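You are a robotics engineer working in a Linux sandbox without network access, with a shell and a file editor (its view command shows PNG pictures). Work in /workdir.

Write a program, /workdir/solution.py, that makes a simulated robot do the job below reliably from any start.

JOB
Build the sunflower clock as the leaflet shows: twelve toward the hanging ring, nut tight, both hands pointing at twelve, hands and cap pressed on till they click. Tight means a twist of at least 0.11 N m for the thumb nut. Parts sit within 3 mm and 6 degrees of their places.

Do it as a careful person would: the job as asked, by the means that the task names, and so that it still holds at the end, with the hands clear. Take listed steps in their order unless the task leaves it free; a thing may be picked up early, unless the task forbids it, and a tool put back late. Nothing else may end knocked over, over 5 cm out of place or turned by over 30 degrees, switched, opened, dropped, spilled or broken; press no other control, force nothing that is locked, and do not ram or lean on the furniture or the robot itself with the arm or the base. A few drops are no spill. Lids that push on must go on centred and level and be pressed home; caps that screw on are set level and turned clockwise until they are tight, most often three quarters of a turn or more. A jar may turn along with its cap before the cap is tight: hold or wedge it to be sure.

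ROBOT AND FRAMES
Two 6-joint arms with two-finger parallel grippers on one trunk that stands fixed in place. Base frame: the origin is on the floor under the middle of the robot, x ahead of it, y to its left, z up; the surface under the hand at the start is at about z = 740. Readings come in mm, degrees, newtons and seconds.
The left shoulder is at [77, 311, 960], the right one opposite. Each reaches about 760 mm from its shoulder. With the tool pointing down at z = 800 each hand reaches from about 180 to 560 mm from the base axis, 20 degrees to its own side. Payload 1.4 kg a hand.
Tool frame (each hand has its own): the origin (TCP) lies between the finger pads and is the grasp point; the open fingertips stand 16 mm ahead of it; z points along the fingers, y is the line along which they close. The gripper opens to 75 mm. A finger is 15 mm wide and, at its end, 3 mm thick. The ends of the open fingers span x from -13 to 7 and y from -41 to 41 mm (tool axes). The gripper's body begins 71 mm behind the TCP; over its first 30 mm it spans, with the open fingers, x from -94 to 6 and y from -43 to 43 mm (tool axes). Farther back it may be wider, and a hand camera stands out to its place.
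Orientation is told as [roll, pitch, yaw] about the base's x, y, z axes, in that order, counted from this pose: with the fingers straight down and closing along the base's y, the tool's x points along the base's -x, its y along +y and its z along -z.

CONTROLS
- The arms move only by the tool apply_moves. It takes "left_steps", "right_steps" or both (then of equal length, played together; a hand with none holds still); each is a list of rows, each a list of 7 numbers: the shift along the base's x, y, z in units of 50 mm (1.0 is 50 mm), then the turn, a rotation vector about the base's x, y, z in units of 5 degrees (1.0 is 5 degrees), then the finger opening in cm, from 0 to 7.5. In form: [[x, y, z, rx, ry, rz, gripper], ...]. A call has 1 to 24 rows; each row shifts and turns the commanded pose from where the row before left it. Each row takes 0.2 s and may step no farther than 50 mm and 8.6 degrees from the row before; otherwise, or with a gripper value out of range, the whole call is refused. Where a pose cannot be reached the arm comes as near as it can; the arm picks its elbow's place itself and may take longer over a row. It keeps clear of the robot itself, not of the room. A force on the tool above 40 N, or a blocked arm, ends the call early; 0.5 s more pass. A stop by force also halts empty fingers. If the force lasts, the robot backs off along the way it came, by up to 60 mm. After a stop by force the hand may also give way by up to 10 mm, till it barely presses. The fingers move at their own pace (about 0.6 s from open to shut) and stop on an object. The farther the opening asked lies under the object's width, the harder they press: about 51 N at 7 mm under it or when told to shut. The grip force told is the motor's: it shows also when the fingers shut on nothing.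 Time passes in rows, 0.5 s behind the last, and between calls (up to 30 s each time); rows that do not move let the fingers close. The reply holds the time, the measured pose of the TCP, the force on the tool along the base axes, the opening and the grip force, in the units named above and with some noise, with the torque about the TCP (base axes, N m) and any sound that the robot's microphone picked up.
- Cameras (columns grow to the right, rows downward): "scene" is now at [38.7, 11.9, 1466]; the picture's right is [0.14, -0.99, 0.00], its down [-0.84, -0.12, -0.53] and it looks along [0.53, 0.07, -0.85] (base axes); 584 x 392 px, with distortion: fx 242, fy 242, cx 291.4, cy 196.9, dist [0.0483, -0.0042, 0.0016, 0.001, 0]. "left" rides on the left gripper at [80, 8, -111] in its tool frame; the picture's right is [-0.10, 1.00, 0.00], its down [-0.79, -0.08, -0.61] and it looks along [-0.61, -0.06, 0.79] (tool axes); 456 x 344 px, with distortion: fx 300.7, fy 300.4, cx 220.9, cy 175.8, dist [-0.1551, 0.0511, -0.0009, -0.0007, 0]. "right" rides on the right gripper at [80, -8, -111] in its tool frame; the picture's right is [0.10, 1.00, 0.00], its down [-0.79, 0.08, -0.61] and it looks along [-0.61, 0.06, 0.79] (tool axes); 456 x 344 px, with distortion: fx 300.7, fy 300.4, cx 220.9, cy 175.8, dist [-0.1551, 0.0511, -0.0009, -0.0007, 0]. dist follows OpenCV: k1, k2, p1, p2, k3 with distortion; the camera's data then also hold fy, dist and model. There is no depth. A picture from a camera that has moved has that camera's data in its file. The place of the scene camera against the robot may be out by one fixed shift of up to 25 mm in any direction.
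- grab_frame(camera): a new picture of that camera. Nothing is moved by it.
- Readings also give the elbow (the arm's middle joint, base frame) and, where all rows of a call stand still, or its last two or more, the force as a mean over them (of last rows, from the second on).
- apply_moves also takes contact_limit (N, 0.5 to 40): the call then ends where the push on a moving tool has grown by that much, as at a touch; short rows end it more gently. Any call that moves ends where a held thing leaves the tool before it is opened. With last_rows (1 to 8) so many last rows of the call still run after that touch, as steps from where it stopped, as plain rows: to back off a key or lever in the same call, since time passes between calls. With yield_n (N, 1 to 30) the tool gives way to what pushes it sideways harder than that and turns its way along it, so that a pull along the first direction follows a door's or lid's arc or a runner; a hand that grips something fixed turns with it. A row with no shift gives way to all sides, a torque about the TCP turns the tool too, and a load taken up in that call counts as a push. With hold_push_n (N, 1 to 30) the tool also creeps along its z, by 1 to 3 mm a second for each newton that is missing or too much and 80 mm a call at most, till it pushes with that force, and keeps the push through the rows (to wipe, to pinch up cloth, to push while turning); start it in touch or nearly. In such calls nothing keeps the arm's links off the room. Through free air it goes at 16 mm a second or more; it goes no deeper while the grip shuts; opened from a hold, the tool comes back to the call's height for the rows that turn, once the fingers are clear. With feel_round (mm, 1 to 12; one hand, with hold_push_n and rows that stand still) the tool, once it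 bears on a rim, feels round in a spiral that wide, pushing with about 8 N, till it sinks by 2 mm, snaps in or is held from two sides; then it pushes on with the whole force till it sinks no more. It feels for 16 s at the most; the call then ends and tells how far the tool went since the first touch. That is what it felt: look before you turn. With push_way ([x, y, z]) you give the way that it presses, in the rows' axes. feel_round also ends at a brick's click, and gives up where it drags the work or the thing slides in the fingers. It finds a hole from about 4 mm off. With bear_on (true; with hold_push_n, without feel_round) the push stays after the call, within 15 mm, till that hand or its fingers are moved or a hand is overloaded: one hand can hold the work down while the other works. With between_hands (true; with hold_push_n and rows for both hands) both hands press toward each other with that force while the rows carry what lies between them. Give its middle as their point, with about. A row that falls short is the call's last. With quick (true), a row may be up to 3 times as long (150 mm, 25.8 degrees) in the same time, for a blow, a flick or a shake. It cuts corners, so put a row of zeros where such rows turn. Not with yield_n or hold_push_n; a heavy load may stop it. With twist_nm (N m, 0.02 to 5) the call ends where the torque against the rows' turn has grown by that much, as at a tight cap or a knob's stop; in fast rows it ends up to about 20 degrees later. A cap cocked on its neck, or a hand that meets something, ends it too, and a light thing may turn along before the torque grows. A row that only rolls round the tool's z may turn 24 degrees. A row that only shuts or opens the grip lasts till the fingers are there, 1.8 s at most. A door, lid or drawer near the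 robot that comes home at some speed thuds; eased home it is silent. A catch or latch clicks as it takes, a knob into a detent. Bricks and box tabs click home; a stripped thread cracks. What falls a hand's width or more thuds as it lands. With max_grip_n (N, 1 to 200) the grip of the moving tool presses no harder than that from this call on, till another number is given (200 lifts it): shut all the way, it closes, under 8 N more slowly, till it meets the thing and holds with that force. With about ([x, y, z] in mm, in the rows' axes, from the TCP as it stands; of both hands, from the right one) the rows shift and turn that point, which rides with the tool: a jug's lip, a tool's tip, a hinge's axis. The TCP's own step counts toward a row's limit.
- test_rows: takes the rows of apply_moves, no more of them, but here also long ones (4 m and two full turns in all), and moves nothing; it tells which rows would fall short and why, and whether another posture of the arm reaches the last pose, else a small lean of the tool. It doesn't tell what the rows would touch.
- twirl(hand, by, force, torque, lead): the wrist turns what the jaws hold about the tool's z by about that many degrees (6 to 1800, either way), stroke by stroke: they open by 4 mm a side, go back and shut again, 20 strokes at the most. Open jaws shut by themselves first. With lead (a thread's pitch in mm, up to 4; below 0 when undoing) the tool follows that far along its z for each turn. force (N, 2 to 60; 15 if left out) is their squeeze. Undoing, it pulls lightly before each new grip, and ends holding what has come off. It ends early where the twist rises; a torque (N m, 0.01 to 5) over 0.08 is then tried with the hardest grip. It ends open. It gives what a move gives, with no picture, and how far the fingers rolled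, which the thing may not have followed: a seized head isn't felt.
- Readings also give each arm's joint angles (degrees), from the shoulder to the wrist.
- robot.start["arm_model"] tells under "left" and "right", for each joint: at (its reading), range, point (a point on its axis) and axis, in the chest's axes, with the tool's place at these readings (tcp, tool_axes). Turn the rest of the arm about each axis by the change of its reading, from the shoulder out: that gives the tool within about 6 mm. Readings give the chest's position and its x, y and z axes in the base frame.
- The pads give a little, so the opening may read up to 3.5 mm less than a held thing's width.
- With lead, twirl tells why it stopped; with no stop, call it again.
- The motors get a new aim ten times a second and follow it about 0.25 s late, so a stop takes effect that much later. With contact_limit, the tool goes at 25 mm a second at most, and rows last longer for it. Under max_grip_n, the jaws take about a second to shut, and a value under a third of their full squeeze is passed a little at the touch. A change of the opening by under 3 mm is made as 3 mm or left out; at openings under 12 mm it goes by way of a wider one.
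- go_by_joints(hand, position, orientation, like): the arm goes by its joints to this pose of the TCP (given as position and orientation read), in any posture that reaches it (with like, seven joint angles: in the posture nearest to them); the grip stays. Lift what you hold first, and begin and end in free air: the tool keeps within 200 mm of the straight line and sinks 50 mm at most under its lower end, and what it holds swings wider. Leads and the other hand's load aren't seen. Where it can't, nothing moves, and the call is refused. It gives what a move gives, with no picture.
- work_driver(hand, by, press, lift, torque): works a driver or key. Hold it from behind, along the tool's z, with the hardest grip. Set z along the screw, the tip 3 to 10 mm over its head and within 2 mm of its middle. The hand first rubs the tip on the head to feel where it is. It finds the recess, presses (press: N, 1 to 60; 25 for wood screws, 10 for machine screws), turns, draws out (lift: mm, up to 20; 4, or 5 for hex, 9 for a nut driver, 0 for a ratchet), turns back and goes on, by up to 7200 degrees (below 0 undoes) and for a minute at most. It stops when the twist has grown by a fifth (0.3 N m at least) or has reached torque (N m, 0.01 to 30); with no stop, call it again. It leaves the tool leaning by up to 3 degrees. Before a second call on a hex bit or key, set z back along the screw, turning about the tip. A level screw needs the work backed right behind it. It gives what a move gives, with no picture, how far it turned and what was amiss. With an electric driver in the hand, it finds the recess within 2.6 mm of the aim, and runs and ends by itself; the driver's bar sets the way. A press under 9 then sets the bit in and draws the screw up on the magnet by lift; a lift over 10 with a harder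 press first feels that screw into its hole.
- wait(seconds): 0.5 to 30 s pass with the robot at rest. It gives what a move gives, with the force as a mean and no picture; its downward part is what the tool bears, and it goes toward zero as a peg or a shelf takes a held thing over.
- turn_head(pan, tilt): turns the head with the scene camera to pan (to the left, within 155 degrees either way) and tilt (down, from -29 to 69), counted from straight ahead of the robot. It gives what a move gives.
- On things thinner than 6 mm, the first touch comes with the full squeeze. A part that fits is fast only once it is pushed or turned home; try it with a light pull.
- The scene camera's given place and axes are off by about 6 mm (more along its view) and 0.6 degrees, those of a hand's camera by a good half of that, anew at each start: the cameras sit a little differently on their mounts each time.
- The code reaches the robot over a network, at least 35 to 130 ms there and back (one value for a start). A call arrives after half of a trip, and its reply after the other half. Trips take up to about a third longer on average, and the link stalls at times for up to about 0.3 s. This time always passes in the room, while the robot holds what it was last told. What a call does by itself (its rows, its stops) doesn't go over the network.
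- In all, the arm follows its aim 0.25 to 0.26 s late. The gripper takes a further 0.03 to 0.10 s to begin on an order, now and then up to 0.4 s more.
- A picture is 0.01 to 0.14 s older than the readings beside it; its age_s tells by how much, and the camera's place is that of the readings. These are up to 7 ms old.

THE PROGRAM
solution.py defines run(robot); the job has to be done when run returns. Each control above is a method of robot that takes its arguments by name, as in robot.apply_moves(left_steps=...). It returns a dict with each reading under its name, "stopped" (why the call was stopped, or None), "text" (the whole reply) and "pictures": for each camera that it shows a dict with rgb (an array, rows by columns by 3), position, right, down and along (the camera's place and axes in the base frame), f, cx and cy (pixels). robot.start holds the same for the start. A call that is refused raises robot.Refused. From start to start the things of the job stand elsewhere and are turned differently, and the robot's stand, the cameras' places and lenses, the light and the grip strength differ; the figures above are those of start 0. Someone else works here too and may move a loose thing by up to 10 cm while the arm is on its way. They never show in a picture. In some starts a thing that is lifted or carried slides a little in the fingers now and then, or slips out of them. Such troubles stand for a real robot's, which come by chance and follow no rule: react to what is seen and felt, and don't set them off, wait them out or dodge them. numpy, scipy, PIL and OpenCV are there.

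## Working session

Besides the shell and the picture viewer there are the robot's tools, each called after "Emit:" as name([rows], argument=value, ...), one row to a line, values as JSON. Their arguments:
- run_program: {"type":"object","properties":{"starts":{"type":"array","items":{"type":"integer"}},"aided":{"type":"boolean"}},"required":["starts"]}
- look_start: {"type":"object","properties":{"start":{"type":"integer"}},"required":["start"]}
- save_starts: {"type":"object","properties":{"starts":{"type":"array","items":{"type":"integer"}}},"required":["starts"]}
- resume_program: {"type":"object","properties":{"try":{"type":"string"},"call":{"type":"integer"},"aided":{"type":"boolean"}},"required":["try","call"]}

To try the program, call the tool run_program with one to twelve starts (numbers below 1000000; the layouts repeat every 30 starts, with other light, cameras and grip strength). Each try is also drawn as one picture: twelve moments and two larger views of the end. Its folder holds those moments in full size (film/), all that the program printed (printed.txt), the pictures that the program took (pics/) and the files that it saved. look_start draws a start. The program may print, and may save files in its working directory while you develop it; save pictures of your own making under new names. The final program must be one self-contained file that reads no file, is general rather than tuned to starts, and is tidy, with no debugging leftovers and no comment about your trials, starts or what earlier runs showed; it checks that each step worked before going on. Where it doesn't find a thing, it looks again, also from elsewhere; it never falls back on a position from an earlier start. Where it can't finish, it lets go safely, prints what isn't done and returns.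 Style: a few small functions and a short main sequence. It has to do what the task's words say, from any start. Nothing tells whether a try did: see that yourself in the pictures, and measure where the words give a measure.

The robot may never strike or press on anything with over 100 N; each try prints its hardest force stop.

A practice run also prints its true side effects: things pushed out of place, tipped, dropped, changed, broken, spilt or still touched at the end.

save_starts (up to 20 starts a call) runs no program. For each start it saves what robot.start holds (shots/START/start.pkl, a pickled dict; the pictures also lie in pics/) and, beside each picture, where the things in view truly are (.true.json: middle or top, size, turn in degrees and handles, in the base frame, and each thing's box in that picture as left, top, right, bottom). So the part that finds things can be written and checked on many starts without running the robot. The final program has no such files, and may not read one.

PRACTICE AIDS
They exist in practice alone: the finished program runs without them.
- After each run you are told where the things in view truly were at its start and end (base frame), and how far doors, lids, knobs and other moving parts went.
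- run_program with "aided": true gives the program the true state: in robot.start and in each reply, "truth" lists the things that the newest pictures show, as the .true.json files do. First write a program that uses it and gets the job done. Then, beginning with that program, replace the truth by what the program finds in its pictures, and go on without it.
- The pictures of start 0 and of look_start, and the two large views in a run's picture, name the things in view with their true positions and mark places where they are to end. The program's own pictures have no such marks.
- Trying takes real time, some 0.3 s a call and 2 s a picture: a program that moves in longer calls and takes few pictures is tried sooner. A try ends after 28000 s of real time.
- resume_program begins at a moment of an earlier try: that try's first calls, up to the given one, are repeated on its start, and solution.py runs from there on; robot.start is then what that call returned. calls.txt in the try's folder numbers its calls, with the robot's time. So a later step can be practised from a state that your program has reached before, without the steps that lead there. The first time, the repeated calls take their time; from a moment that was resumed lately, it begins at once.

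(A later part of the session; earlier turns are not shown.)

Emit:
run_program(starts=[301,333,365,397,429,461,493,525,557,591,625,657], aided=false)

```text
start 301: the program ran to its end; ended at 1593 s after 1412 calls; force stops 0; side effects: none; picture: runs/062_start301/film.png
truly, at the start (base frame, mm): clock back middle [567.0, 105.0, 794.0], turned -90.0 degrees; wooden petal middle [346.0, 299.0, 750.0], turned -13.0 degrees; wooden petal middle [477.0, 394.0, 754.0], turned 88.0 degrees; wooden petal middle [585.0, 329.0, 754.0], turned 90.0 degrees; wooden petal middle [660.0, 329.0, 754.0], turned 90.0 degrees; wooden petal middle [285.0, 14.0, 745.0], turned 73.0 degrees; wooden petal middle [510.0, -119.0, 754.0], turned -90.0 degrees; wooden petal middle [585.0, 454.0, 754.0], turned 90.0 degrees; wooden petal middle [679.0, 492.0, 754.0], turned 7.0 degrees; seed face middle [630.0, -135.0, 758.0], turned -90.0 degrees; thumb nut middle [512.0, 515.0, 753.0], turned 32.0 degrees; hour hand middle [461.0, -230.0, 753.0], turned -90.0 degrees; end cap middle [371.0, 435.0, 747.0], turned -92.0 degrees; sunflower clock parts board middle [555.0, 105.0, 744.0], turned -90.0 degrees
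truly, at the end (base frame, mm): clock back middle [457.0, 54.0, 794.0], turned -88.0 degrees; wooden petal middle [524.0, 24.0, 778.0], turned -21.0 degrees; wooden petal middle [521.0, 88.0, 778.0], turned 25.0 degrees; wooden petal middle [474.0, 133.0, 778.0], turned 70.0 degrees; wooden petal middle [366.0, 83.0, 778.0], turned 160.0 degrees; wooden petal middle [480.0, -23.0, 778.0], turned -65.0 degrees; wooden petal middle [416.0, -28.0, 778.0], turned -109.0 degrees; wooden petal middle [411.0, 131.0, 778.0], turned 114.0 degrees; wooden petal middle [368.0, 18.0, 778.0], turned -155.0 degrees; seed face middle [445.0, 54.0, 792.0], turned -88.0 degrees; thumb nut middle [445.0, 54.0, 805.0], turned -51.0 degrees; hour hand middle [461.0, 54.0, 817.0], turned -88.0 degrees; minute hand middle [471.0, 54.0, 828.0], turned -88.0 degrees; end cap middle [445.0, 54.0, 839.0], turned 168.0 degrees; coffee bean beaker middle [340.0, -650.0, 920.0], turned 90.0 degrees; sponge middle [485.0, -555.0, 896.0]
Missed: the petal does not sit right.
The clock is built.

start 333: the program ran to its end; ended at 1415 s after 1168 calls; force stops 0; side effects: none; picture: runs/062_start333/film.png
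truly, at the start (base frame, mm): clock back middle [567.0, 105.0, 794.0], turned -90.0 degrees; wooden petal middle [293.0, 266.0, 745.0], turned -101.0 degrees; wooden petal middle [446.0, 322.0, 754.0], turned 146.0 degrees; wooden petal middle [585.0, 329.0, 754.0], turned 90.0 degrees; wooden petal middle [687.0, 330.0, 754.0], turned 99.0 degrees; wooden petal middle [232.0, -40.0, 745.0], turned 49.0 degrees; wooden petal middle [510.0, -119.0, 754.0], turned -90.0 degrees; wooden petal middle [531.0, 465.0, 754.0], turned 91.0 degrees; wooden petal middle [678.0, 507.0, 754.0], turned 39.0 degrees; seed face middle [627.0, -144.0, 758.0], turned -2.0 degrees; thumb nut middle [477.0, 511.0, 753.0], turned 90.0 degrees; hour hand middle [461.0, -230.0, 753.0], turned -90.0 degrees; end cap middle [349.0, 417.0, 746.0], turned 106.0 degrees; sunflower clock parts board middle [555.0, 105.0, 744.0], turned -90.0 degrees
truly, at the end (base frame, mm): clock back middle [453.0, 58.0, 794.0], turned -87.0 degrees; wooden petal middle [521.0, 29.0, 778.0], turned -19.0 degrees; wooden petal middle [516.0, 93.0, 778.0], turned 26.0 degrees; wooden petal middle [406.0, 134.0, 778.0], turned 114.0 degrees; wooden petal middle [363.0, 87.0, 778.0], turned 158.0 degrees; wooden petal middle [477.0, -18.0, 778.0], turned -65.0 degrees; wooden petal middle [412.0, -22.0, 778.0], turned -110.0 degrees; wooden petal middle [470.0, 137.0, 778.0], turned 70.0 degrees; wooden petal middle [364.0, 22.0, 778.0], turned -156.0 degrees; seed face middle [441.0, 58.0, 792.0], turned -88.0 degrees; thumb nut middle [441.0, 57.0, 805.0], turned 19.0 degrees; hour hand middle [456.0, 58.0, 817.0], turned -87.0 degrees; minute hand middle [466.0, 59.0, 828.0], turned -87.0 degrees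; end cap middle [441.0, 57.0, 839.0], turned 48.0 degrees; coffee bean beaker middle [340.0, -650.0, 920.0], turned 90.0 degrees; sponge middle [485.0, -555.0, 896.0]
The clock is built.

start 365: the program ran to its end; ended at 1532 s after 1209 calls; force stops 1, the hardest at 40 N; side effects: none; picture: runs/062_start365/film.png
truly, at the start (base frame, mm): clock back middle [567.0, 105.0, 794.0], turned -90.0 degrees; wooden petal middle [404.0, 298.0, 754.0], turned 37.0 degrees; wooden petal middle [505.0, 343.0, 754.0], turned -103.0 degrees; wooden petal middle [585.0, 329.0, 754.0], turned 90.0 degrees; wooden petal middle [660.0, 329.0, 754.0], turned 90.0 degrees; wooden petal middle [475.0, -129.0, 754.0], turned 163.0 degrees; wooden petal middle [320.0, -16.0, 745.0], turned 49.0 degrees; wooden petal middle [551.0, 535.0, 752.0], turned -152.0 degrees; wooden petal middle [669.0, 482.0, 754.0], turned -120.0 degrees; seed face middle [630.0, -135.0, 758.0], turned -90.0 degrees; thumb nut middle [505.0, 435.0, 753.0], turned -90.0 degrees; hour hand middle [461.0, -230.0, 753.0], turned -90.0 degrees; end cap middle [403.0, 475.0, 755.0], turned -106.0 degrees; sunflower clock parts board middle [555.0, 105.0, 744.0], turned -90.0 degrees
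truly, at the end (base frame, mm): clock back middle [456.0, 48.0, 794.0], turned -89.0 degrees; wooden petal middle [521.0, 17.0, 778.0], turned -21.0 degrees; wooden petal middle [519.0, 83.0, 778.0], turned 26.0 degrees; wooden petal middle [474.0, 126.0, 778.0], turned 69.0 degrees; wooden petal middle [366.0, 78.0, 778.0], turned 158.0 degrees; wooden petal middle [412.0, -31.0, 778.0], turned -112.0 degrees; wooden petal middle [477.0, -31.0, 778.0], turned -68.0 degrees; wooden petal middle [408.0, 127.0, 778.0], turned 114.0 degrees; wooden petal middle [365.0, 13.0, 778.0], turned -157.0 degrees; seed face middle [444.0, 47.0, 792.0], turned -89.0 degrees; thumb nut middle [443.0, 48.0, 805.0], turned -171.0 degrees; hour hand middle [459.0, 48.0, 817.0], turned -88.0 degrees; minute hand middle [469.0, 49.0, 828.0], turned -88.0 degrees; end cap middle [443.0, 48.0, 839.0], turned -162.0 degrees; coffee bean beaker middle [340.0, -650.0, 920.0], turned 90.0 degrees; sponge middle [485.0, -555.0, 896.0]
Missed: the petal is not where it was.
Missed: the right arm was stopped (stopped in row 1 (right hand): the force on the tool passed its limit at 40 N (the readings are from after the stop); the commanded pose is now the measured one).
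The clock is built.

start 397: the program ran to its end; ended at 1812 s after 1424 calls; force stops 0; side effects: none; picture: runs/062_start397/film.png
truly, at the start (base frame, mm): clock back middle [567.0, 105.0, 794.0], turned -90.0 degrees; wooden petal middle [368.0, 286.0, 750.0], turned 102.0 degrees; wooden petal middle [372.0, 478.0, 752.0], turned -173.0 degrees; wooden petal middle [585.0, 329.0, 754.0], turned 90.0 degrees; wooden petal middle [667.0, 342.0, 754.0], turned 64.0 degrees; wooden petal middle [356.0, 1.0, 751.0], turned -167.0 degrees; wooden petal middle [510.0, -119.0, 754.0], turned -90.0 degrees; wooden petal middle [538.0, 486.0, 754.0], turned 179.0 degrees; wooden petal middle [705.0, 488.0, 754.0], turned -114.0 degrees; seed face middle [630.0, -135.0, 758.0], turned -90.0 degrees; thumb nut middle [505.0, 435.0, 753.0], turned -90.0 degrees; hour hand middle [461.0, -230.0, 753.0], turned -90.0 degrees; minute hand middle [581.0, -255.0, 753.0], turned -90.0 degrees; end cap middle [297.0, 337.0, 746.0], turned 97.0 degrees; sunflower clock parts board middle [555.0, 105.0, 744.0], turned -90.0 degrees
truly, at the end (base frame, mm): clock back middle [454.0, 49.0, 794.0], turned -87.0 degrees; wooden petal middle [520.0, 21.0, 778.0], turned -20.0 degrees; wooden petal middle [519.0, 84.0, 778.0], turned 25.0 degrees; wooden petal middle [406.0, 125.0, 778.0], turned 115.0 degrees; wooden petal middle [363.0, 76.0, 778.0], turned 161.0 degrees; wooden petal middle [478.0, -28.0, 778.0], turned -64.0 degrees; wooden petal middle [413.0, -31.0, 778.0], turned -110.0 degrees; wooden petal middle [470.0, 127.0, 778.0], turned 70.0 degrees; wooden petal middle [366.0, 12.0, 778.0], turned -154.0 degrees; seed face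 middle [441.0, 49.0, 792.0], turned -87.0 degrees; thumb nut middle [441.0, 48.0, 805.0], turned -172.0 degrees; hour hand middle [457.0, 49.0, 817.0], turned -88.0 degrees; minute hand middle [467.0, 50.0, 828.0], turned -87.0 degrees; end cap middle [441.0, 48.0, 839.0], turned 11.0 degrees; coffee bean beaker middle [340.0, -650.0, 920.0], turned 90.0 degrees; sponge middle [485.0, -555.0, 896.0]
Missed: the right arm was stopped (stopped in row 6 (right hand): the held thing left the tool; the commanded pose is now the measured one).
Missed: the right arm was stopped (stopped in row 8 (right hand): the held thing left the tool; the commanded pose is now the measured one).
Missed: the right arm was stopped (stopped in row 14 (right hand): the held thing left the tool; the commanded pose is now the measured one).
Missed: the right arm was stopped (stopped in row 7 (right hand): the held thing left the tool; the commanded pose is now the measured one).
The clock is built.

start 429: the program ran to its end; ended at 1385 s after 1084 calls; force stops 0; side effects: none; picture: runs/062_start429/film.png
truly, at the start (base frame, mm): clock back middle [567.0, 105.0, 794.0], turned -90.0 degrees; wooden petal middle [420.0, 345.0, 754.0], turned 95.0 degrees; wooden petal middle [510.0, 329.0, 754.0], turned 90.0 degrees; wooden petal middle [585.0, 329.0, 754.0], turned 90.0 degrees; wooden petal middle [660.0, 329.0, 754.0], turned 90.0 degrees; wooden petal middle [353.0, 23.0, 750.0], turned 132.0 degrees; wooden petal middle [449.0, -129.0, 754.0], turned -130.0 degrees; wooden petal middle [579.0, 533.0, 753.0], turned -61.0 degrees; wooden petal middle [694.0, 476.0, 754.0], turned 153.0 degrees; seed face middle [630.0, -135.0, 758.0], turned -90.0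 degrees; thumb nut middle [495.0, 459.0, 753.0], turned 72.0 degrees; hour hand middle [461.0, -230.0, 753.0], turned -90.0 degrees; minute hand middle [581.0, -255.0, 753.0], turned -90.0 degrees; end cap middle [318.0, 311.0, 746.0], turned 141.0 degrees; coffee bean beaker middle [340.0, -650.0, 920.0], turned 90.0 degrees; sponge middle [485.0, -555.0, 896.0]
truly, at the end (base frame, mm): clock back middle [458.0, 46.0, 794.0], turned -88.0 degrees; wooden petal middle [526.0, 16.0, 778.0], turned -20.0 degrees; wooden petal middle [523.0, 82.0, 778.0], turned 26.0 degrees; wooden petal middle [475.0, 125.0, 778.0], turned 70.0 degrees; wooden petal middle [367.0, 75.0, 778.0], turned 160.0 degrees; wooden petal middle [480.0, -31.0, 778.0], turned -66.0 degrees; wooden petal middle [416.0, -33.0, 778.0], turned -111.0 degrees; wooden petal middle [412.0, 123.0, 778.0], turned 113.0 degrees; wooden petal middle [370.0, 10.0, 778.0], turned -155.0 degrees; seed face middle [446.0, 46.0, 792.0], turned -88.0 degrees; thumb nut middle [446.0, 46.0, 805.0], turned 3.0 degrees; hour hand middle [462.0, 46.0, 817.0], turned -89.0 degrees; minute hand middle [472.0, 47.0, 828.0], turned -88.0 degrees; end cap middle [446.0, 46.0, 839.0], turned 115.0 degrees; coffee bean beaker middle [340.0, -650.0, 920.0], turned 90.0 degrees; sponge middle [485.0, -555.0, 896.0]
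Missed: the left arm was stopped (stopped in row 6 (left hand): the held thing left the tool; the commanded pose is now the measured one).
The clock is built.

start 461: the program ran to its end; ended at 1244 s after 1057 calls; force stops 0; side effects: none; picture: runs/062_start461/film.png
truly, at the start (base frame, mm): clock back middle [561.0, 51.0, 794.0], turned -90.0 degrees; wooden petal middle [339.0, 215.0, 750.0], turned -2.0 degrees; wooden petal middle [313.0, 312.0, 745.0], turned 54.0 degrees; wooden petal middle [577.0, 275.0, 754.0], turned 90.0 degrees; wooden petal middle [652.0, 275.0, 754.0], turned 90.0 degrees; wooden petal middle [308.0, -56.0, 745.0], turned -42.0 degrees; wooden petal middle [505.0, -174.0, 754.0], turned -90.0 degrees; wooden petal middle [582.0, 432.0, 754.0], turned 96.0 degrees; wooden petal middle [688.0, 401.0, 754.0], turned 81.0 degrees; seed face middle [625.0, -189.0, 758.0], turned -90.0 degrees; thumb nut middle [473.0, 364.0, 753.0], turned -140.0 degrees; hour hand middle [457.0, -285.0, 753.0], turned -90.0 degrees; minute hand middle [577.0, -309.0, 753.0], turned -90.0 degrees; end cap middle [409.0, 356.0, 755.0], turned 112.0 degrees; sunflower clock parts board middle [548.0, 51.0, 744.0], turned -90.0 degrees
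truly, at the end (base frame, mm): clock back middle [446.0, 47.0, 794.0], turned -88.0 degrees; wooden petal middle [512.0, 83.0, 778.0], turned 25.0 degrees; wooden petal middle [512.0, 17.0, 778.0], turned -21.0 degrees; wooden petal middle [463.0, 126.0, 778.0], turned 70.0 degrees; wooden petal middle [356.0, 76.0, 778.0], turned 159.0 degrees; wooden petal middle [467.0, -31.0, 778.0], turned -66.0 degrees; wooden petal middle [403.0, -33.0, 778.0], turned -111.0 degrees; wooden petal middle [398.0, 124.0, 778.0], turned 114.0 degrees; wooden petal middle [357.0, 12.0, 778.0], turned -156.0 degrees; seed face middle [433.0, 47.0, 792.0], turned -88.0 degrees; thumb nut middle [433.0, 47.0, 805.0], turned 127.0 degrees; hour hand middle [449.0, 47.0, 817.0], turned -88.0 degrees; minute hand middle [459.0, 47.0, 828.0], turned -89.0 degrees; end cap middle [433.0, 47.0, 839.0], turned 77.0 degrees; coffee bean beaker middle [340.0, -700.0, 920.0], turned 90.0 degrees; sponge middle [485.0, -605.0, 896.0]
The clock is built.

start 493: the program ran to its end; ended at 1467 s after 1167 calls; force stops 0; side effects: none; picture: runs/062_start493/film.png
truly, at the start (base frame, mm): clock back middle [567.0, 105.0, 794.0], turned -90.0 degrees; wooden petal middle [367.0, 317.0, 752.0], turned -31.0 degrees; wooden petal middle [499.0, 306.0, 754.0], turned 63.0 degrees; wooden petal middle [585.0, 329.0, 754.0], turned 90.0 degrees; wooden petal middle [699.0, 391.0, 754.0], turned 8.0 degrees; wooden petal middle [361.0, -141.0, 751.0], turned 151.0 degrees; wooden petal middle [510.0, -119.0, 754.0], turned -90.0 degrees; wooden petal middle [564.0, 483.0, 754.0], turned -92.0 degrees; wooden petal middle [657.0, 528.0, 754.0], turned -43.0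 degrees; seed face middle [627.0, -149.0, 758.0], turned 10.0 degrees; thumb nut middle [506.0, 507.0, 753.0], turned -92.0 degrees; hour hand middle [461.0, -230.0, 753.0], turned -90.0 degrees; minute hand middle [581.0, -255.0, 753.0], turned -90.0 degrees; end cap middle [266.0, 456.0, 746.0], turned 61.0 degrees; sunflower clock parts board middle [555.0, 105.0, 744.0], turned -90.0 degrees
truly, at the end (base frame, mm): clock back middle [464.0, 55.0, 794.0], turned -88.0 degrees; wooden petal middle [531.0, 24.0, 778.0], turned -21.0 degrees; wooden petal middle [529.0, 89.0, 778.0], turned 24.0 degrees; wooden petal middle [482.0, 134.0, 778.0], turned 69.0 degrees; wooden petal middle [375.0, 19.0, 778.0], turned -156.0 degrees; wooden petal middle [486.0, -23.0, 778.0], turned -66.0 degrees; wooden petal middle [422.0, -25.0, 778.0], turned -111.0 degrees; wooden petal middle [418.0, 132.0, 778.0], turned 113.0 degrees; wooden petal middle [374.0, 85.0, 778.0], turned 159.0 degrees; seed face middle [451.0, 54.0, 792.0], turned -88.0 degrees; thumb nut middle [452.0, 54.0, 805.0], turned 174.0 degrees; hour hand middle [467.0, 55.0, 817.0], turned -88.0 degrees; minute hand middle [477.0, 55.0, 828.0], turned -88.0 degrees; end cap middle [452.0, 54.0, 839.0], turned -44.0 degrees; coffee bean beaker middle [340.0, -650.0, 920.0], turned 90.0 degrees; sponge middle [485.0, -555.0, 896.0]
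Missed: the petal is not where it was.
The clock is built.

start 525: the program ran to its end; ended at 1537 s after 1159 calls; force stops 0; side effects: none; picture: runs/062_start525/film.png
truly, at the start (base frame, mm): clock back middle [567.0, 105.0, 794.0], turned -90.0 degrees; wooden petal middle [436.0, 302.0, 754.0], turned 110.0 degrees; wooden petal middle [510.0, 329.0, 754.0], turned 90.0 degrees; wooden petal middle [585.0, 329.0, 754.0], turned 90.0 degrees; wooden petal middle [660.0, 329.0, 754.0], turned 90.0 degrees; wooden petal middle [340.0, -38.0, 750.0], turned -7.0 degrees; wooden petal middle [474.0, -316.0, 754.0], turned 109.0 degrees; wooden petal middle [525.0, 526.0, 754.0], turned -140.0 degrees; wooden petal middle [684.0, 473.0, 754.0], turned 75.0 degrees; seed face middle [598.0, -136.0, 758.0], turned 39.0 degrees; thumb nut middle [505.0, 435.0, 753.0], turned -90.0 degrees; hour hand middle [461.0, -230.0, 753.0], turned -90.0 degrees; minute hand middle [581.0, -255.0, 753.0], turned -90.0 degrees; end cap middle [343.0, 379.0, 746.0], turned -142.0 degrees
truly, at the end (base frame, mm): clock back middle [460.0, 51.0, 794.0], turned -89.0 degrees; wooden petal middle [527.0, 20.0, 778.0], turned -21.0 degrees; wooden petal middle [526.0, 85.0, 778.0], turned 24.0 degrees; wooden petal middle [414.0, 129.0, 778.0], turned 114.0 degrees; wooden petal middle [369.0, 81.0, 778.0], turned 159.0 degrees; wooden petal middle [482.0, -26.0, 778.0], turned -65.0 degrees; wooden petal middle [417.0, -28.0, 778.0], turned -111.0 degrees; wooden petal middle [479.0, 130.0, 778.0], turned 69.0 degrees; wooden petal middle [371.0, 16.0, 778.0], turned -156.0 degrees; seed face middle [448.0, 51.0, 792.0], turned -88.0 degrees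; thumb nut middle [448.0, 51.0, 805.0], turned -160.0 degrees; hour hand middle [464.0, 51.0, 817.0], turned -89.0 degrees; minute hand middle [474.0, 51.0, 828.0], turned -89.0 degrees; end cap middle [448.0, 51.0, 839.0], turned 169.0 degrees; coffee bean beaker middle [340.0, -650.0, 920.0], turned 90.0 degrees; sponge middle [485.0, -555.0, 896.0]
Missed: the fingers did not get down beside the face.
The clock is built.

start 557: the program ran to its end; ended at 1575 s after 1193 calls; force stops 0; side effects: none; picture: runs/062_start557/film.png
truly, at the start (base frame, mm): clock back middle [567.0, 105.0, 794.0], turned -90.0 degrees; wooden petal middle [405.0, 499.0, 754.0], turned -148.0 degrees; wooden petal middle [311.0, 318.0, 745.0], turned 33.0 degrees; wooden petal middle [585.0, 329.0, 754.0], turned 90.0 degrees; wooden petal middle [660.0, 329.0, 754.0], turned 90.0 degrees; wooden petal middle [418.0, -144.0, 754.0], turned 83.0 degrees; wooden petal middle [510.0, -119.0, 754.0], turned -90.0 degrees; wooden petal middle [558.0, 524.0, 754.0], turned 11.0 degrees; wooden petal middle [707.0, 488.0, 754.0], turned -57.0 degrees; seed face middle [625.0, -166.0, 758.0], turned 91.0 degrees; thumb nut middle [482.0, 370.0, 753.0], turned 143.0 degrees; hour hand middle [461.0, -230.0, 753.0], turned -90.0 degrees; minute hand middle [581.0, -255.0, 753.0], turned -90.0 degrees; end cap middle [223.0, 348.0, 746.0], turned -71.0 degrees; coffee bean beaker middle [340.0, -650.0, 920.0], turned 90.0 degrees; sponge middle [485.0, -555.0, 896.0]
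truly, at the end (base frame, mm): clock back middle [452.0, 46.0, 794.0], turned -87.0 degrees; wooden petal middle [516.0, 82.0, 778.0], turned 26.0 degrees; wooden petal middle [519.0, 19.0, 778.0], turned -18.0 degrees; wooden petal middle [468.0, 126.0, 778.0], turned 70.0 degrees; wooden petal middle [361.0, 74.0, 778.0], turned 161.0 degrees; wooden petal middle [476.0, -30.0, 778.0], turned -65.0 degrees; wooden petal middle [412.0, -34.0, 778.0], turned -109.0 degrees; wooden petal middle [404.0, 123.0, 778.0], turned 115.0 degrees; wooden petal middle [364.0, 8.0, 778.0], turned -154.0 degrees; seed face middle [439.0, 46.0, 792.0], turned -87.0 degrees; thumb nut middle [440.0, 46.0, 805.0], turned 68.0 degrees; hour hand middle [455.0, 47.0, 817.0], turned -87.0 degrees; minute hand middle [465.0, 47.0, 828.0], turned -87.0 degrees; end cap middle [440.0, 46.0, 839.0], turned -32.0 degrees; coffee bean beaker middle [340.0, -650.0, 920.0], turned 90.0 degrees; sponge middle [485.0, -555.0, 896.0]
Missed: the petal is not where it was.
The clock is built.

start 591: the program ran to its end; ended at 1608 s after 1235 calls; force stops 0; side effects: none; picture: runs/062_start591/film.png
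truly, at the start (base frame, mm): clock back middle [567.0, 105.0, 794.0], turned -90.0 degrees; wooden petal middle [290.0, 309.0, 745.0], turned -19.0 degrees; wooden petal middle [495.0, 304.0, 754.0], turned -147.0 degrees; wooden petal middle [585.0, 329.0, 754.0], turned 90.0 degrees; wooden petal middle [660.0, 329.0, 754.0], turned 90.0 degrees; wooden petal middle [360.0, -86.0, 751.0], turned -142.0 degrees; wooden petal middle [474.0, -310.0, 754.0], turned 1.0 degrees; wooden petal middle [560.0, 501.0, 754.0], turned 1.0 degrees; wooden petal middle [674.0, 521.0, 754.0], turned 114.0 degrees; seed face middle [630.0, -116.0, 758.0], turned 0.0 degrees; thumb nut middle [517.0, 435.0, 753.0], turned 106.0 degrees; hour hand middle [461.0, -230.0, 753.0], turned -90.0 degrees; minute hand middle [581.0, -255.0, 753.0], turned -90.0 degrees; coffee bean beaker middle [340.0, -650.0, 920.0], turned 90.0 degrees; sponge middle [485.0, -555.0, 896.0]
truly, at the end (base frame, mm): clock back middle [455.0, 51.0, 794.0], turned -87.0 degrees; wooden petal middle [524.0, 22.0, 778.0], turned -19.0 degrees; wooden petal middle [520.0, 87.0, 778.0], turned 26.0 degrees; wooden petal middle [471.0, 130.0, 778.0], turned 71.0 degrees; wooden petal middle [363.0, 78.0, 778.0], turned 161.0 degrees; wooden petal middle [480.0, -26.0, 778.0], turned -64.0 degrees; wooden petal middle [415.0, -31.0, 778.0], turned -109.0 degrees; wooden petal middle [407.0, 127.0, 778.0], turned 116.0 degrees; wooden petal middle [367.0, 13.0, 778.0], turned -154.0 degrees; seed face middle [443.0, 50.0, 792.0], turned -87.0 degrees; thumb nut middle [443.0, 50.0, 805.0], turned 10.0 degrees; hour hand middle [459.0, 51.0, 817.0], turned -86.0 degrees; minute hand middle [469.0, 51.0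, 828.0], turned -87.0 degrees; end cap middle [443.0, 50.0, 839.0], turned -43.0 degrees; coffee bean beaker middle [340.0, -650.0, 920.0], turned 90.0 degrees; sponge middle [485.0, -555.0, 896.0]
Missed: the fingers did not get down beside the face.
Missed: no grip on the cap was found.
Missed: no grip on the cap was found.
The clock is built.

start 625: the program ran to its end; ended at 1474 s after 1117 calls; force stops 0; side effects: none; picture: runs/062_start625/film.png
truly, at the start (base frame, mm): clock back middle [567.0, 105.0, 794.0], turned -90.0 degrees; wooden petal middle [230.0, 171.0, 745.0], turned 102.0 degrees; wooden petal middle [458.0, 364.0, 754.0], turned 6.0 degrees; wooden petal middle [585.0, 329.0, 754.0], turned 90.0 degrees; wooden petal middle [711.0, 393.0, 754.0], turned -98.0 degrees; wooden petal middle [370.0, -136.0, 752.0], turned -147.0 degrees; wooden petal middle [432.0, -315.0, 754.0], turned 107.0 degrees; wooden petal middle [552.0, 511.0, 754.0], turned -161.0 degrees; wooden petal middle [671.0, 517.0, 754.0], turned -78.0 degrees; seed face middle [630.0, -135.0, 758.0], turned -90.0 degrees; thumb nut middle [505.0, 435.0, 753.0], turned -90.0 degrees; hour hand middle [461.0, -230.0, 753.0], turned -90.0 degrees; end cap middle [461.0, 313.0, 755.0], turned -147.0 degrees; sunflower clock parts board middle [555.0, 105.0, 744.0], turned -90.0 degrees
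truly, at the end (base frame, mm): clock back middle [459.0, 47.0, 794.0], turned -88.0 degrees; wooden petal middle [527.0, 16.0, 778.0], turned -21.0 degrees; wooden petal middle [524.0, 82.0, 778.0], turned 24.0 degrees; wooden petal middle [477.0, 126.0, 778.0], turned 69.0 degrees; wooden petal middle [369.0, 12.0, 778.0], turned -155.0 degrees; wooden petal middle [482.0, -30.0, 778.0], turned -66.0 degrees; wooden petal middle [417.0, -33.0, 778.0], turned -111.0 degrees; wooden petal middle [412.0, 124.0, 778.0], turned 114.0 degrees; wooden petal middle [367.0, 77.0, 778.0], turned 160.0 degrees; seed face middle [446.0, 47.0, 792.0], turned -87.0 degrees; thumb nut middle [447.0, 47.0, 805.0], turned -173.0 degrees; hour hand middle [462.0, 47.0, 817.0], turned -89.0 degrees; minute hand middle [472.0, 48.0, 828.0], turned -88.0 degrees; end cap middle [447.0, 47.0, 839.0], turned -174.0 degrees; coffee bean beaker middle [340.0, -650.0, 920.0], turned 90.0 degrees; sponge middle [485.0, -555.0, 896.0]
Missed: the thumb nut is not where it was.
Missed: the thumb nut is not where it was.
The clock is built.

start 657: the program ran to its end; ended at 1344 s after 1096 calls; force stops 0; side effects: none; picture: runs/062_start657/film.png
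truly, at the start (base frame, mm): clock back middle [567.0, 105.0, 794.0], turned -90.0 degrees; wooden petal middle [435.0, 329.0, 754.0], turned 90.0 degrees; wooden petal middle [303.0, 271.0, 745.0], turned 51.0 degrees; wooden petal middle [585.0, 329.0, 754.0], turned 90.0 degrees; wooden petal middle [660.0, 329.0, 754.0], turned 90.0 degrees; wooden petal middle [392.0, -131.0, 754.0], turned 0.0 degrees; wooden petal middle [421.0, -311.0, 754.0], turned -176.0 degrees; wooden petal middle [585.0, 454.0, 754.0], turned 90.0 degrees; wooden petal middle [680.0, 490.0, 754.0], turned 139.0 degrees; seed face middle [630.0, -135.0, 758.0], turned -90.0 degrees; thumb nut middle [492.0, 491.0, 753.0], turned 2.0 degrees; hour hand middle [461.0, -230.0, 753.0], turned -90.0 degrees; minute hand middle [581.0, -255.0, 753.0], turned -90.0 degrees; end cap middle [428.0, 466.0, 755.0], turned -93.0 degrees; sponge middle [485.0, -555.0, 896.0]; sunflower clock parts board middle [555.0, 105.0, 744.0], turned -90.0 degrees
truly, at the end (base frame, mm): clock back middle [452.0, 50.0, 794.0], turned -89.0 degrees; wooden petal middle [516.0, 85.0, 778.0], turned 24.0 degrees; wooden petal middle [519.0, 19.0, 778.0], turned -22.0 degrees; wooden petal middle [471.0, 130.0, 778.0], turned 69.0 degrees; wooden petal middle [362.0, 80.0, 778.0], turned 159.0 degrees; wooden petal middle [409.0, -29.0, 778.0], turned -111.0 degrees; wooden petal middle [473.0, -28.0, 778.0], turned -67.0 degrees; wooden petal middle [405.0, 129.0, 778.0], turned 113.0 degrees; wooden petal middle [363.0, 16.0, 778.0], turned -156.0 degrees; seed face middle [439.0, 50.0, 792.0], turned -88.0 degrees; thumb nut middle [440.0, 50.0, 805.0], turned -83.0 degrees; hour hand middle [455.0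, 50.0, 817.0], turned -89.0 degrees; minute hand middle [465.0, 51.0, 828.0], turned -89.0 degrees; end cap middle [440.0, 50.0, 839.0], turned -148.0 degrees; coffee bean beaker middle [340.0, -650.0, 920.0], turned 90.0 degrees; sponge middle [485.0, -555.0, 896.0]
Missed: the right arm was stopped (stopped in row 6 (right hand): the held thing left the tool; the commanded pose is now the measured one).
The clock is built.
```

```bash
cd /workdir && cat dev/verify.py && cat > /tmp/v062.txt <<'EOF'
301 457 54 -88|524 24 -21,521 88 25,474 133 70,366 83 160,480 -23 -65,416 -28 -109,411 131 114,368 18 -155|445 54 -88|445 54|461 54 -88|471 54 -88|445 54
333 453 58 -87|521 29 -19,516 93 26,406 134 114,363 87 158,477 -18 -65,412 -22 -110,470 137 70,364 22 -156|441 58 -88|441 57|456 58 -87|466 59 -87|441 57
365 456 48 -89|521 17 -21,519 83 26,474 126 69,366 78 158,412 -31 -112,477 -31 -68,408 127 114,365 13 -157|444 47 -89|443 48|459 48 -88|469 49 -88|443 48
397 454 49 -87|520 21 -20,519 84 25,406 125 115,363 76 161,478 -28 -64,413 -31 -110,470 127 70,366 12 -154|441 49 -87|441 48|457 49 -88|467 50 -87|441 48
429 458 46 -88|526 16 -20,523 82 26,475 125 70,367 75 160,480 -31 -66,416 -33 -111,412 123 113,370 10 -155|446 46 -88|446 46|462 46 -89|472 47 -88|446 46
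461 446 47 -88|512 83 25,512 17 -21,463 126 70,356 76 159,467 -31 -66,403 -33 -111,398 124 114,357 12 -156|433 47 -88|433 47|449 47 -88|459 47 -89|433 47
493 464 55 -88|531 24 -21,529 89 24,482 134 69,375 19 -156,486 -23 -66,422 -25 -111,418 132 113,374 85 159|451 54 -88|452 54|467 55 -88|477 55 -88|452 54
525 460 51 -89|527 20 -21,526 85 24,414 129 114,369 81 159,482 -26 -65,417 -28 -111,479 130 69,371 16 -156|448 51 -88|448 51|464 51 -89|474 51 -89|448 51
557 452 46 -87|516 82 26,519 19 -18,468 126 70,361 74 161,476 -30 -65,412 -34 -109,404 123 115,364 8 -154|439 46 -87|440 46|455 47 -87|465 47 -87|440 46
591 455 51 -87|524 22 -19,520 87 26,471 130 71,363 78 161,480 -26 -64,415 -31 -109,407 127 116,367 13 -154|443 50 -87|443 50|459 51 -86|469 51 -87|443 50
625 459 47 -88|527 16 -21,524 82 24,477 126 69,369 12 -155,482 -30 -66,417 -33 -111,412 124 114,367 77 160|446 47 -87|447 47|462 47 -89|472 48 -88|447 47
657 452 50 -89|516 85 24,519 19 -22,471 130 69,362 80 159,409 -29 -111,473 -28 -67,405 129 113,363 16 -156|439 50 -88|440 50|455 50 -89|465 51 -89|440 50
EOF
python3 dev/verify.py /tmp/v062.txt; cmp solution.py /tmp/final062.py && echo same
```

```text
"""verify.py file: lines 'start cx cy yaw | 8 x (x y yaw) | face x y yaw | nut x y | hour x y yaw | minute x y yaw | cap x y'"""
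import sys,numpy as np
wrap=lambda a,p=360:(a+p/2)%p-p/2
for l in open(sys.argv[1]):
    if not l.strip(): continue
    g=[np.array(x.split(),float) for x in l.split('|')]
    s,cx,cy,yaw=g[0]; h=np.radians(yaw+90); u=np.exp(1j*h); ax=cx+1j*cy-12*u
    cen=np.mean([ax,g[2][0]+1j*g[2][1],g[3][0]+1j*g[3][1],g[6][0]+1j*g[6][1]])
    P=g[1].reshape(8,3); z=(P[:,0]+1j*P[:,1]-cen)/u
    k=np.round((np.degrees(np.angle(z))-22.5)/45); d=z*np.exp(-1j*np.radians(22.5+45*k))-85
    e=lambda a,r:abs(a[0]+1j*a[1]-cen-r*u)
    print(int(s),'slots',len(set(k%8)),'petal radial',d.real.round(1),'max',abs(d).max().round(1),'yaw',abs(wrap(P[:,2]-yaw-90-22.5-45*k)).max(),
      'face',e(g[2],0).round(1),wrap(g[2][2]-yaw),'hour',e(g[4],15.5).round(1),wrap(g[4][2]-yaw),'min',e(g[5],25.5).round(1),wrap(g[5][2]-yaw))
sameTraceback (most recent call last):
  File "/workdir/dev/verify.py", line 6, in <module>
    g=[np.array(x.split(),float) for x in l.split('|')]
       ~~~~~~~~^^^^^^^^^^^^^^^^^
ValueError: could not convert string to float: '-21,521'
```

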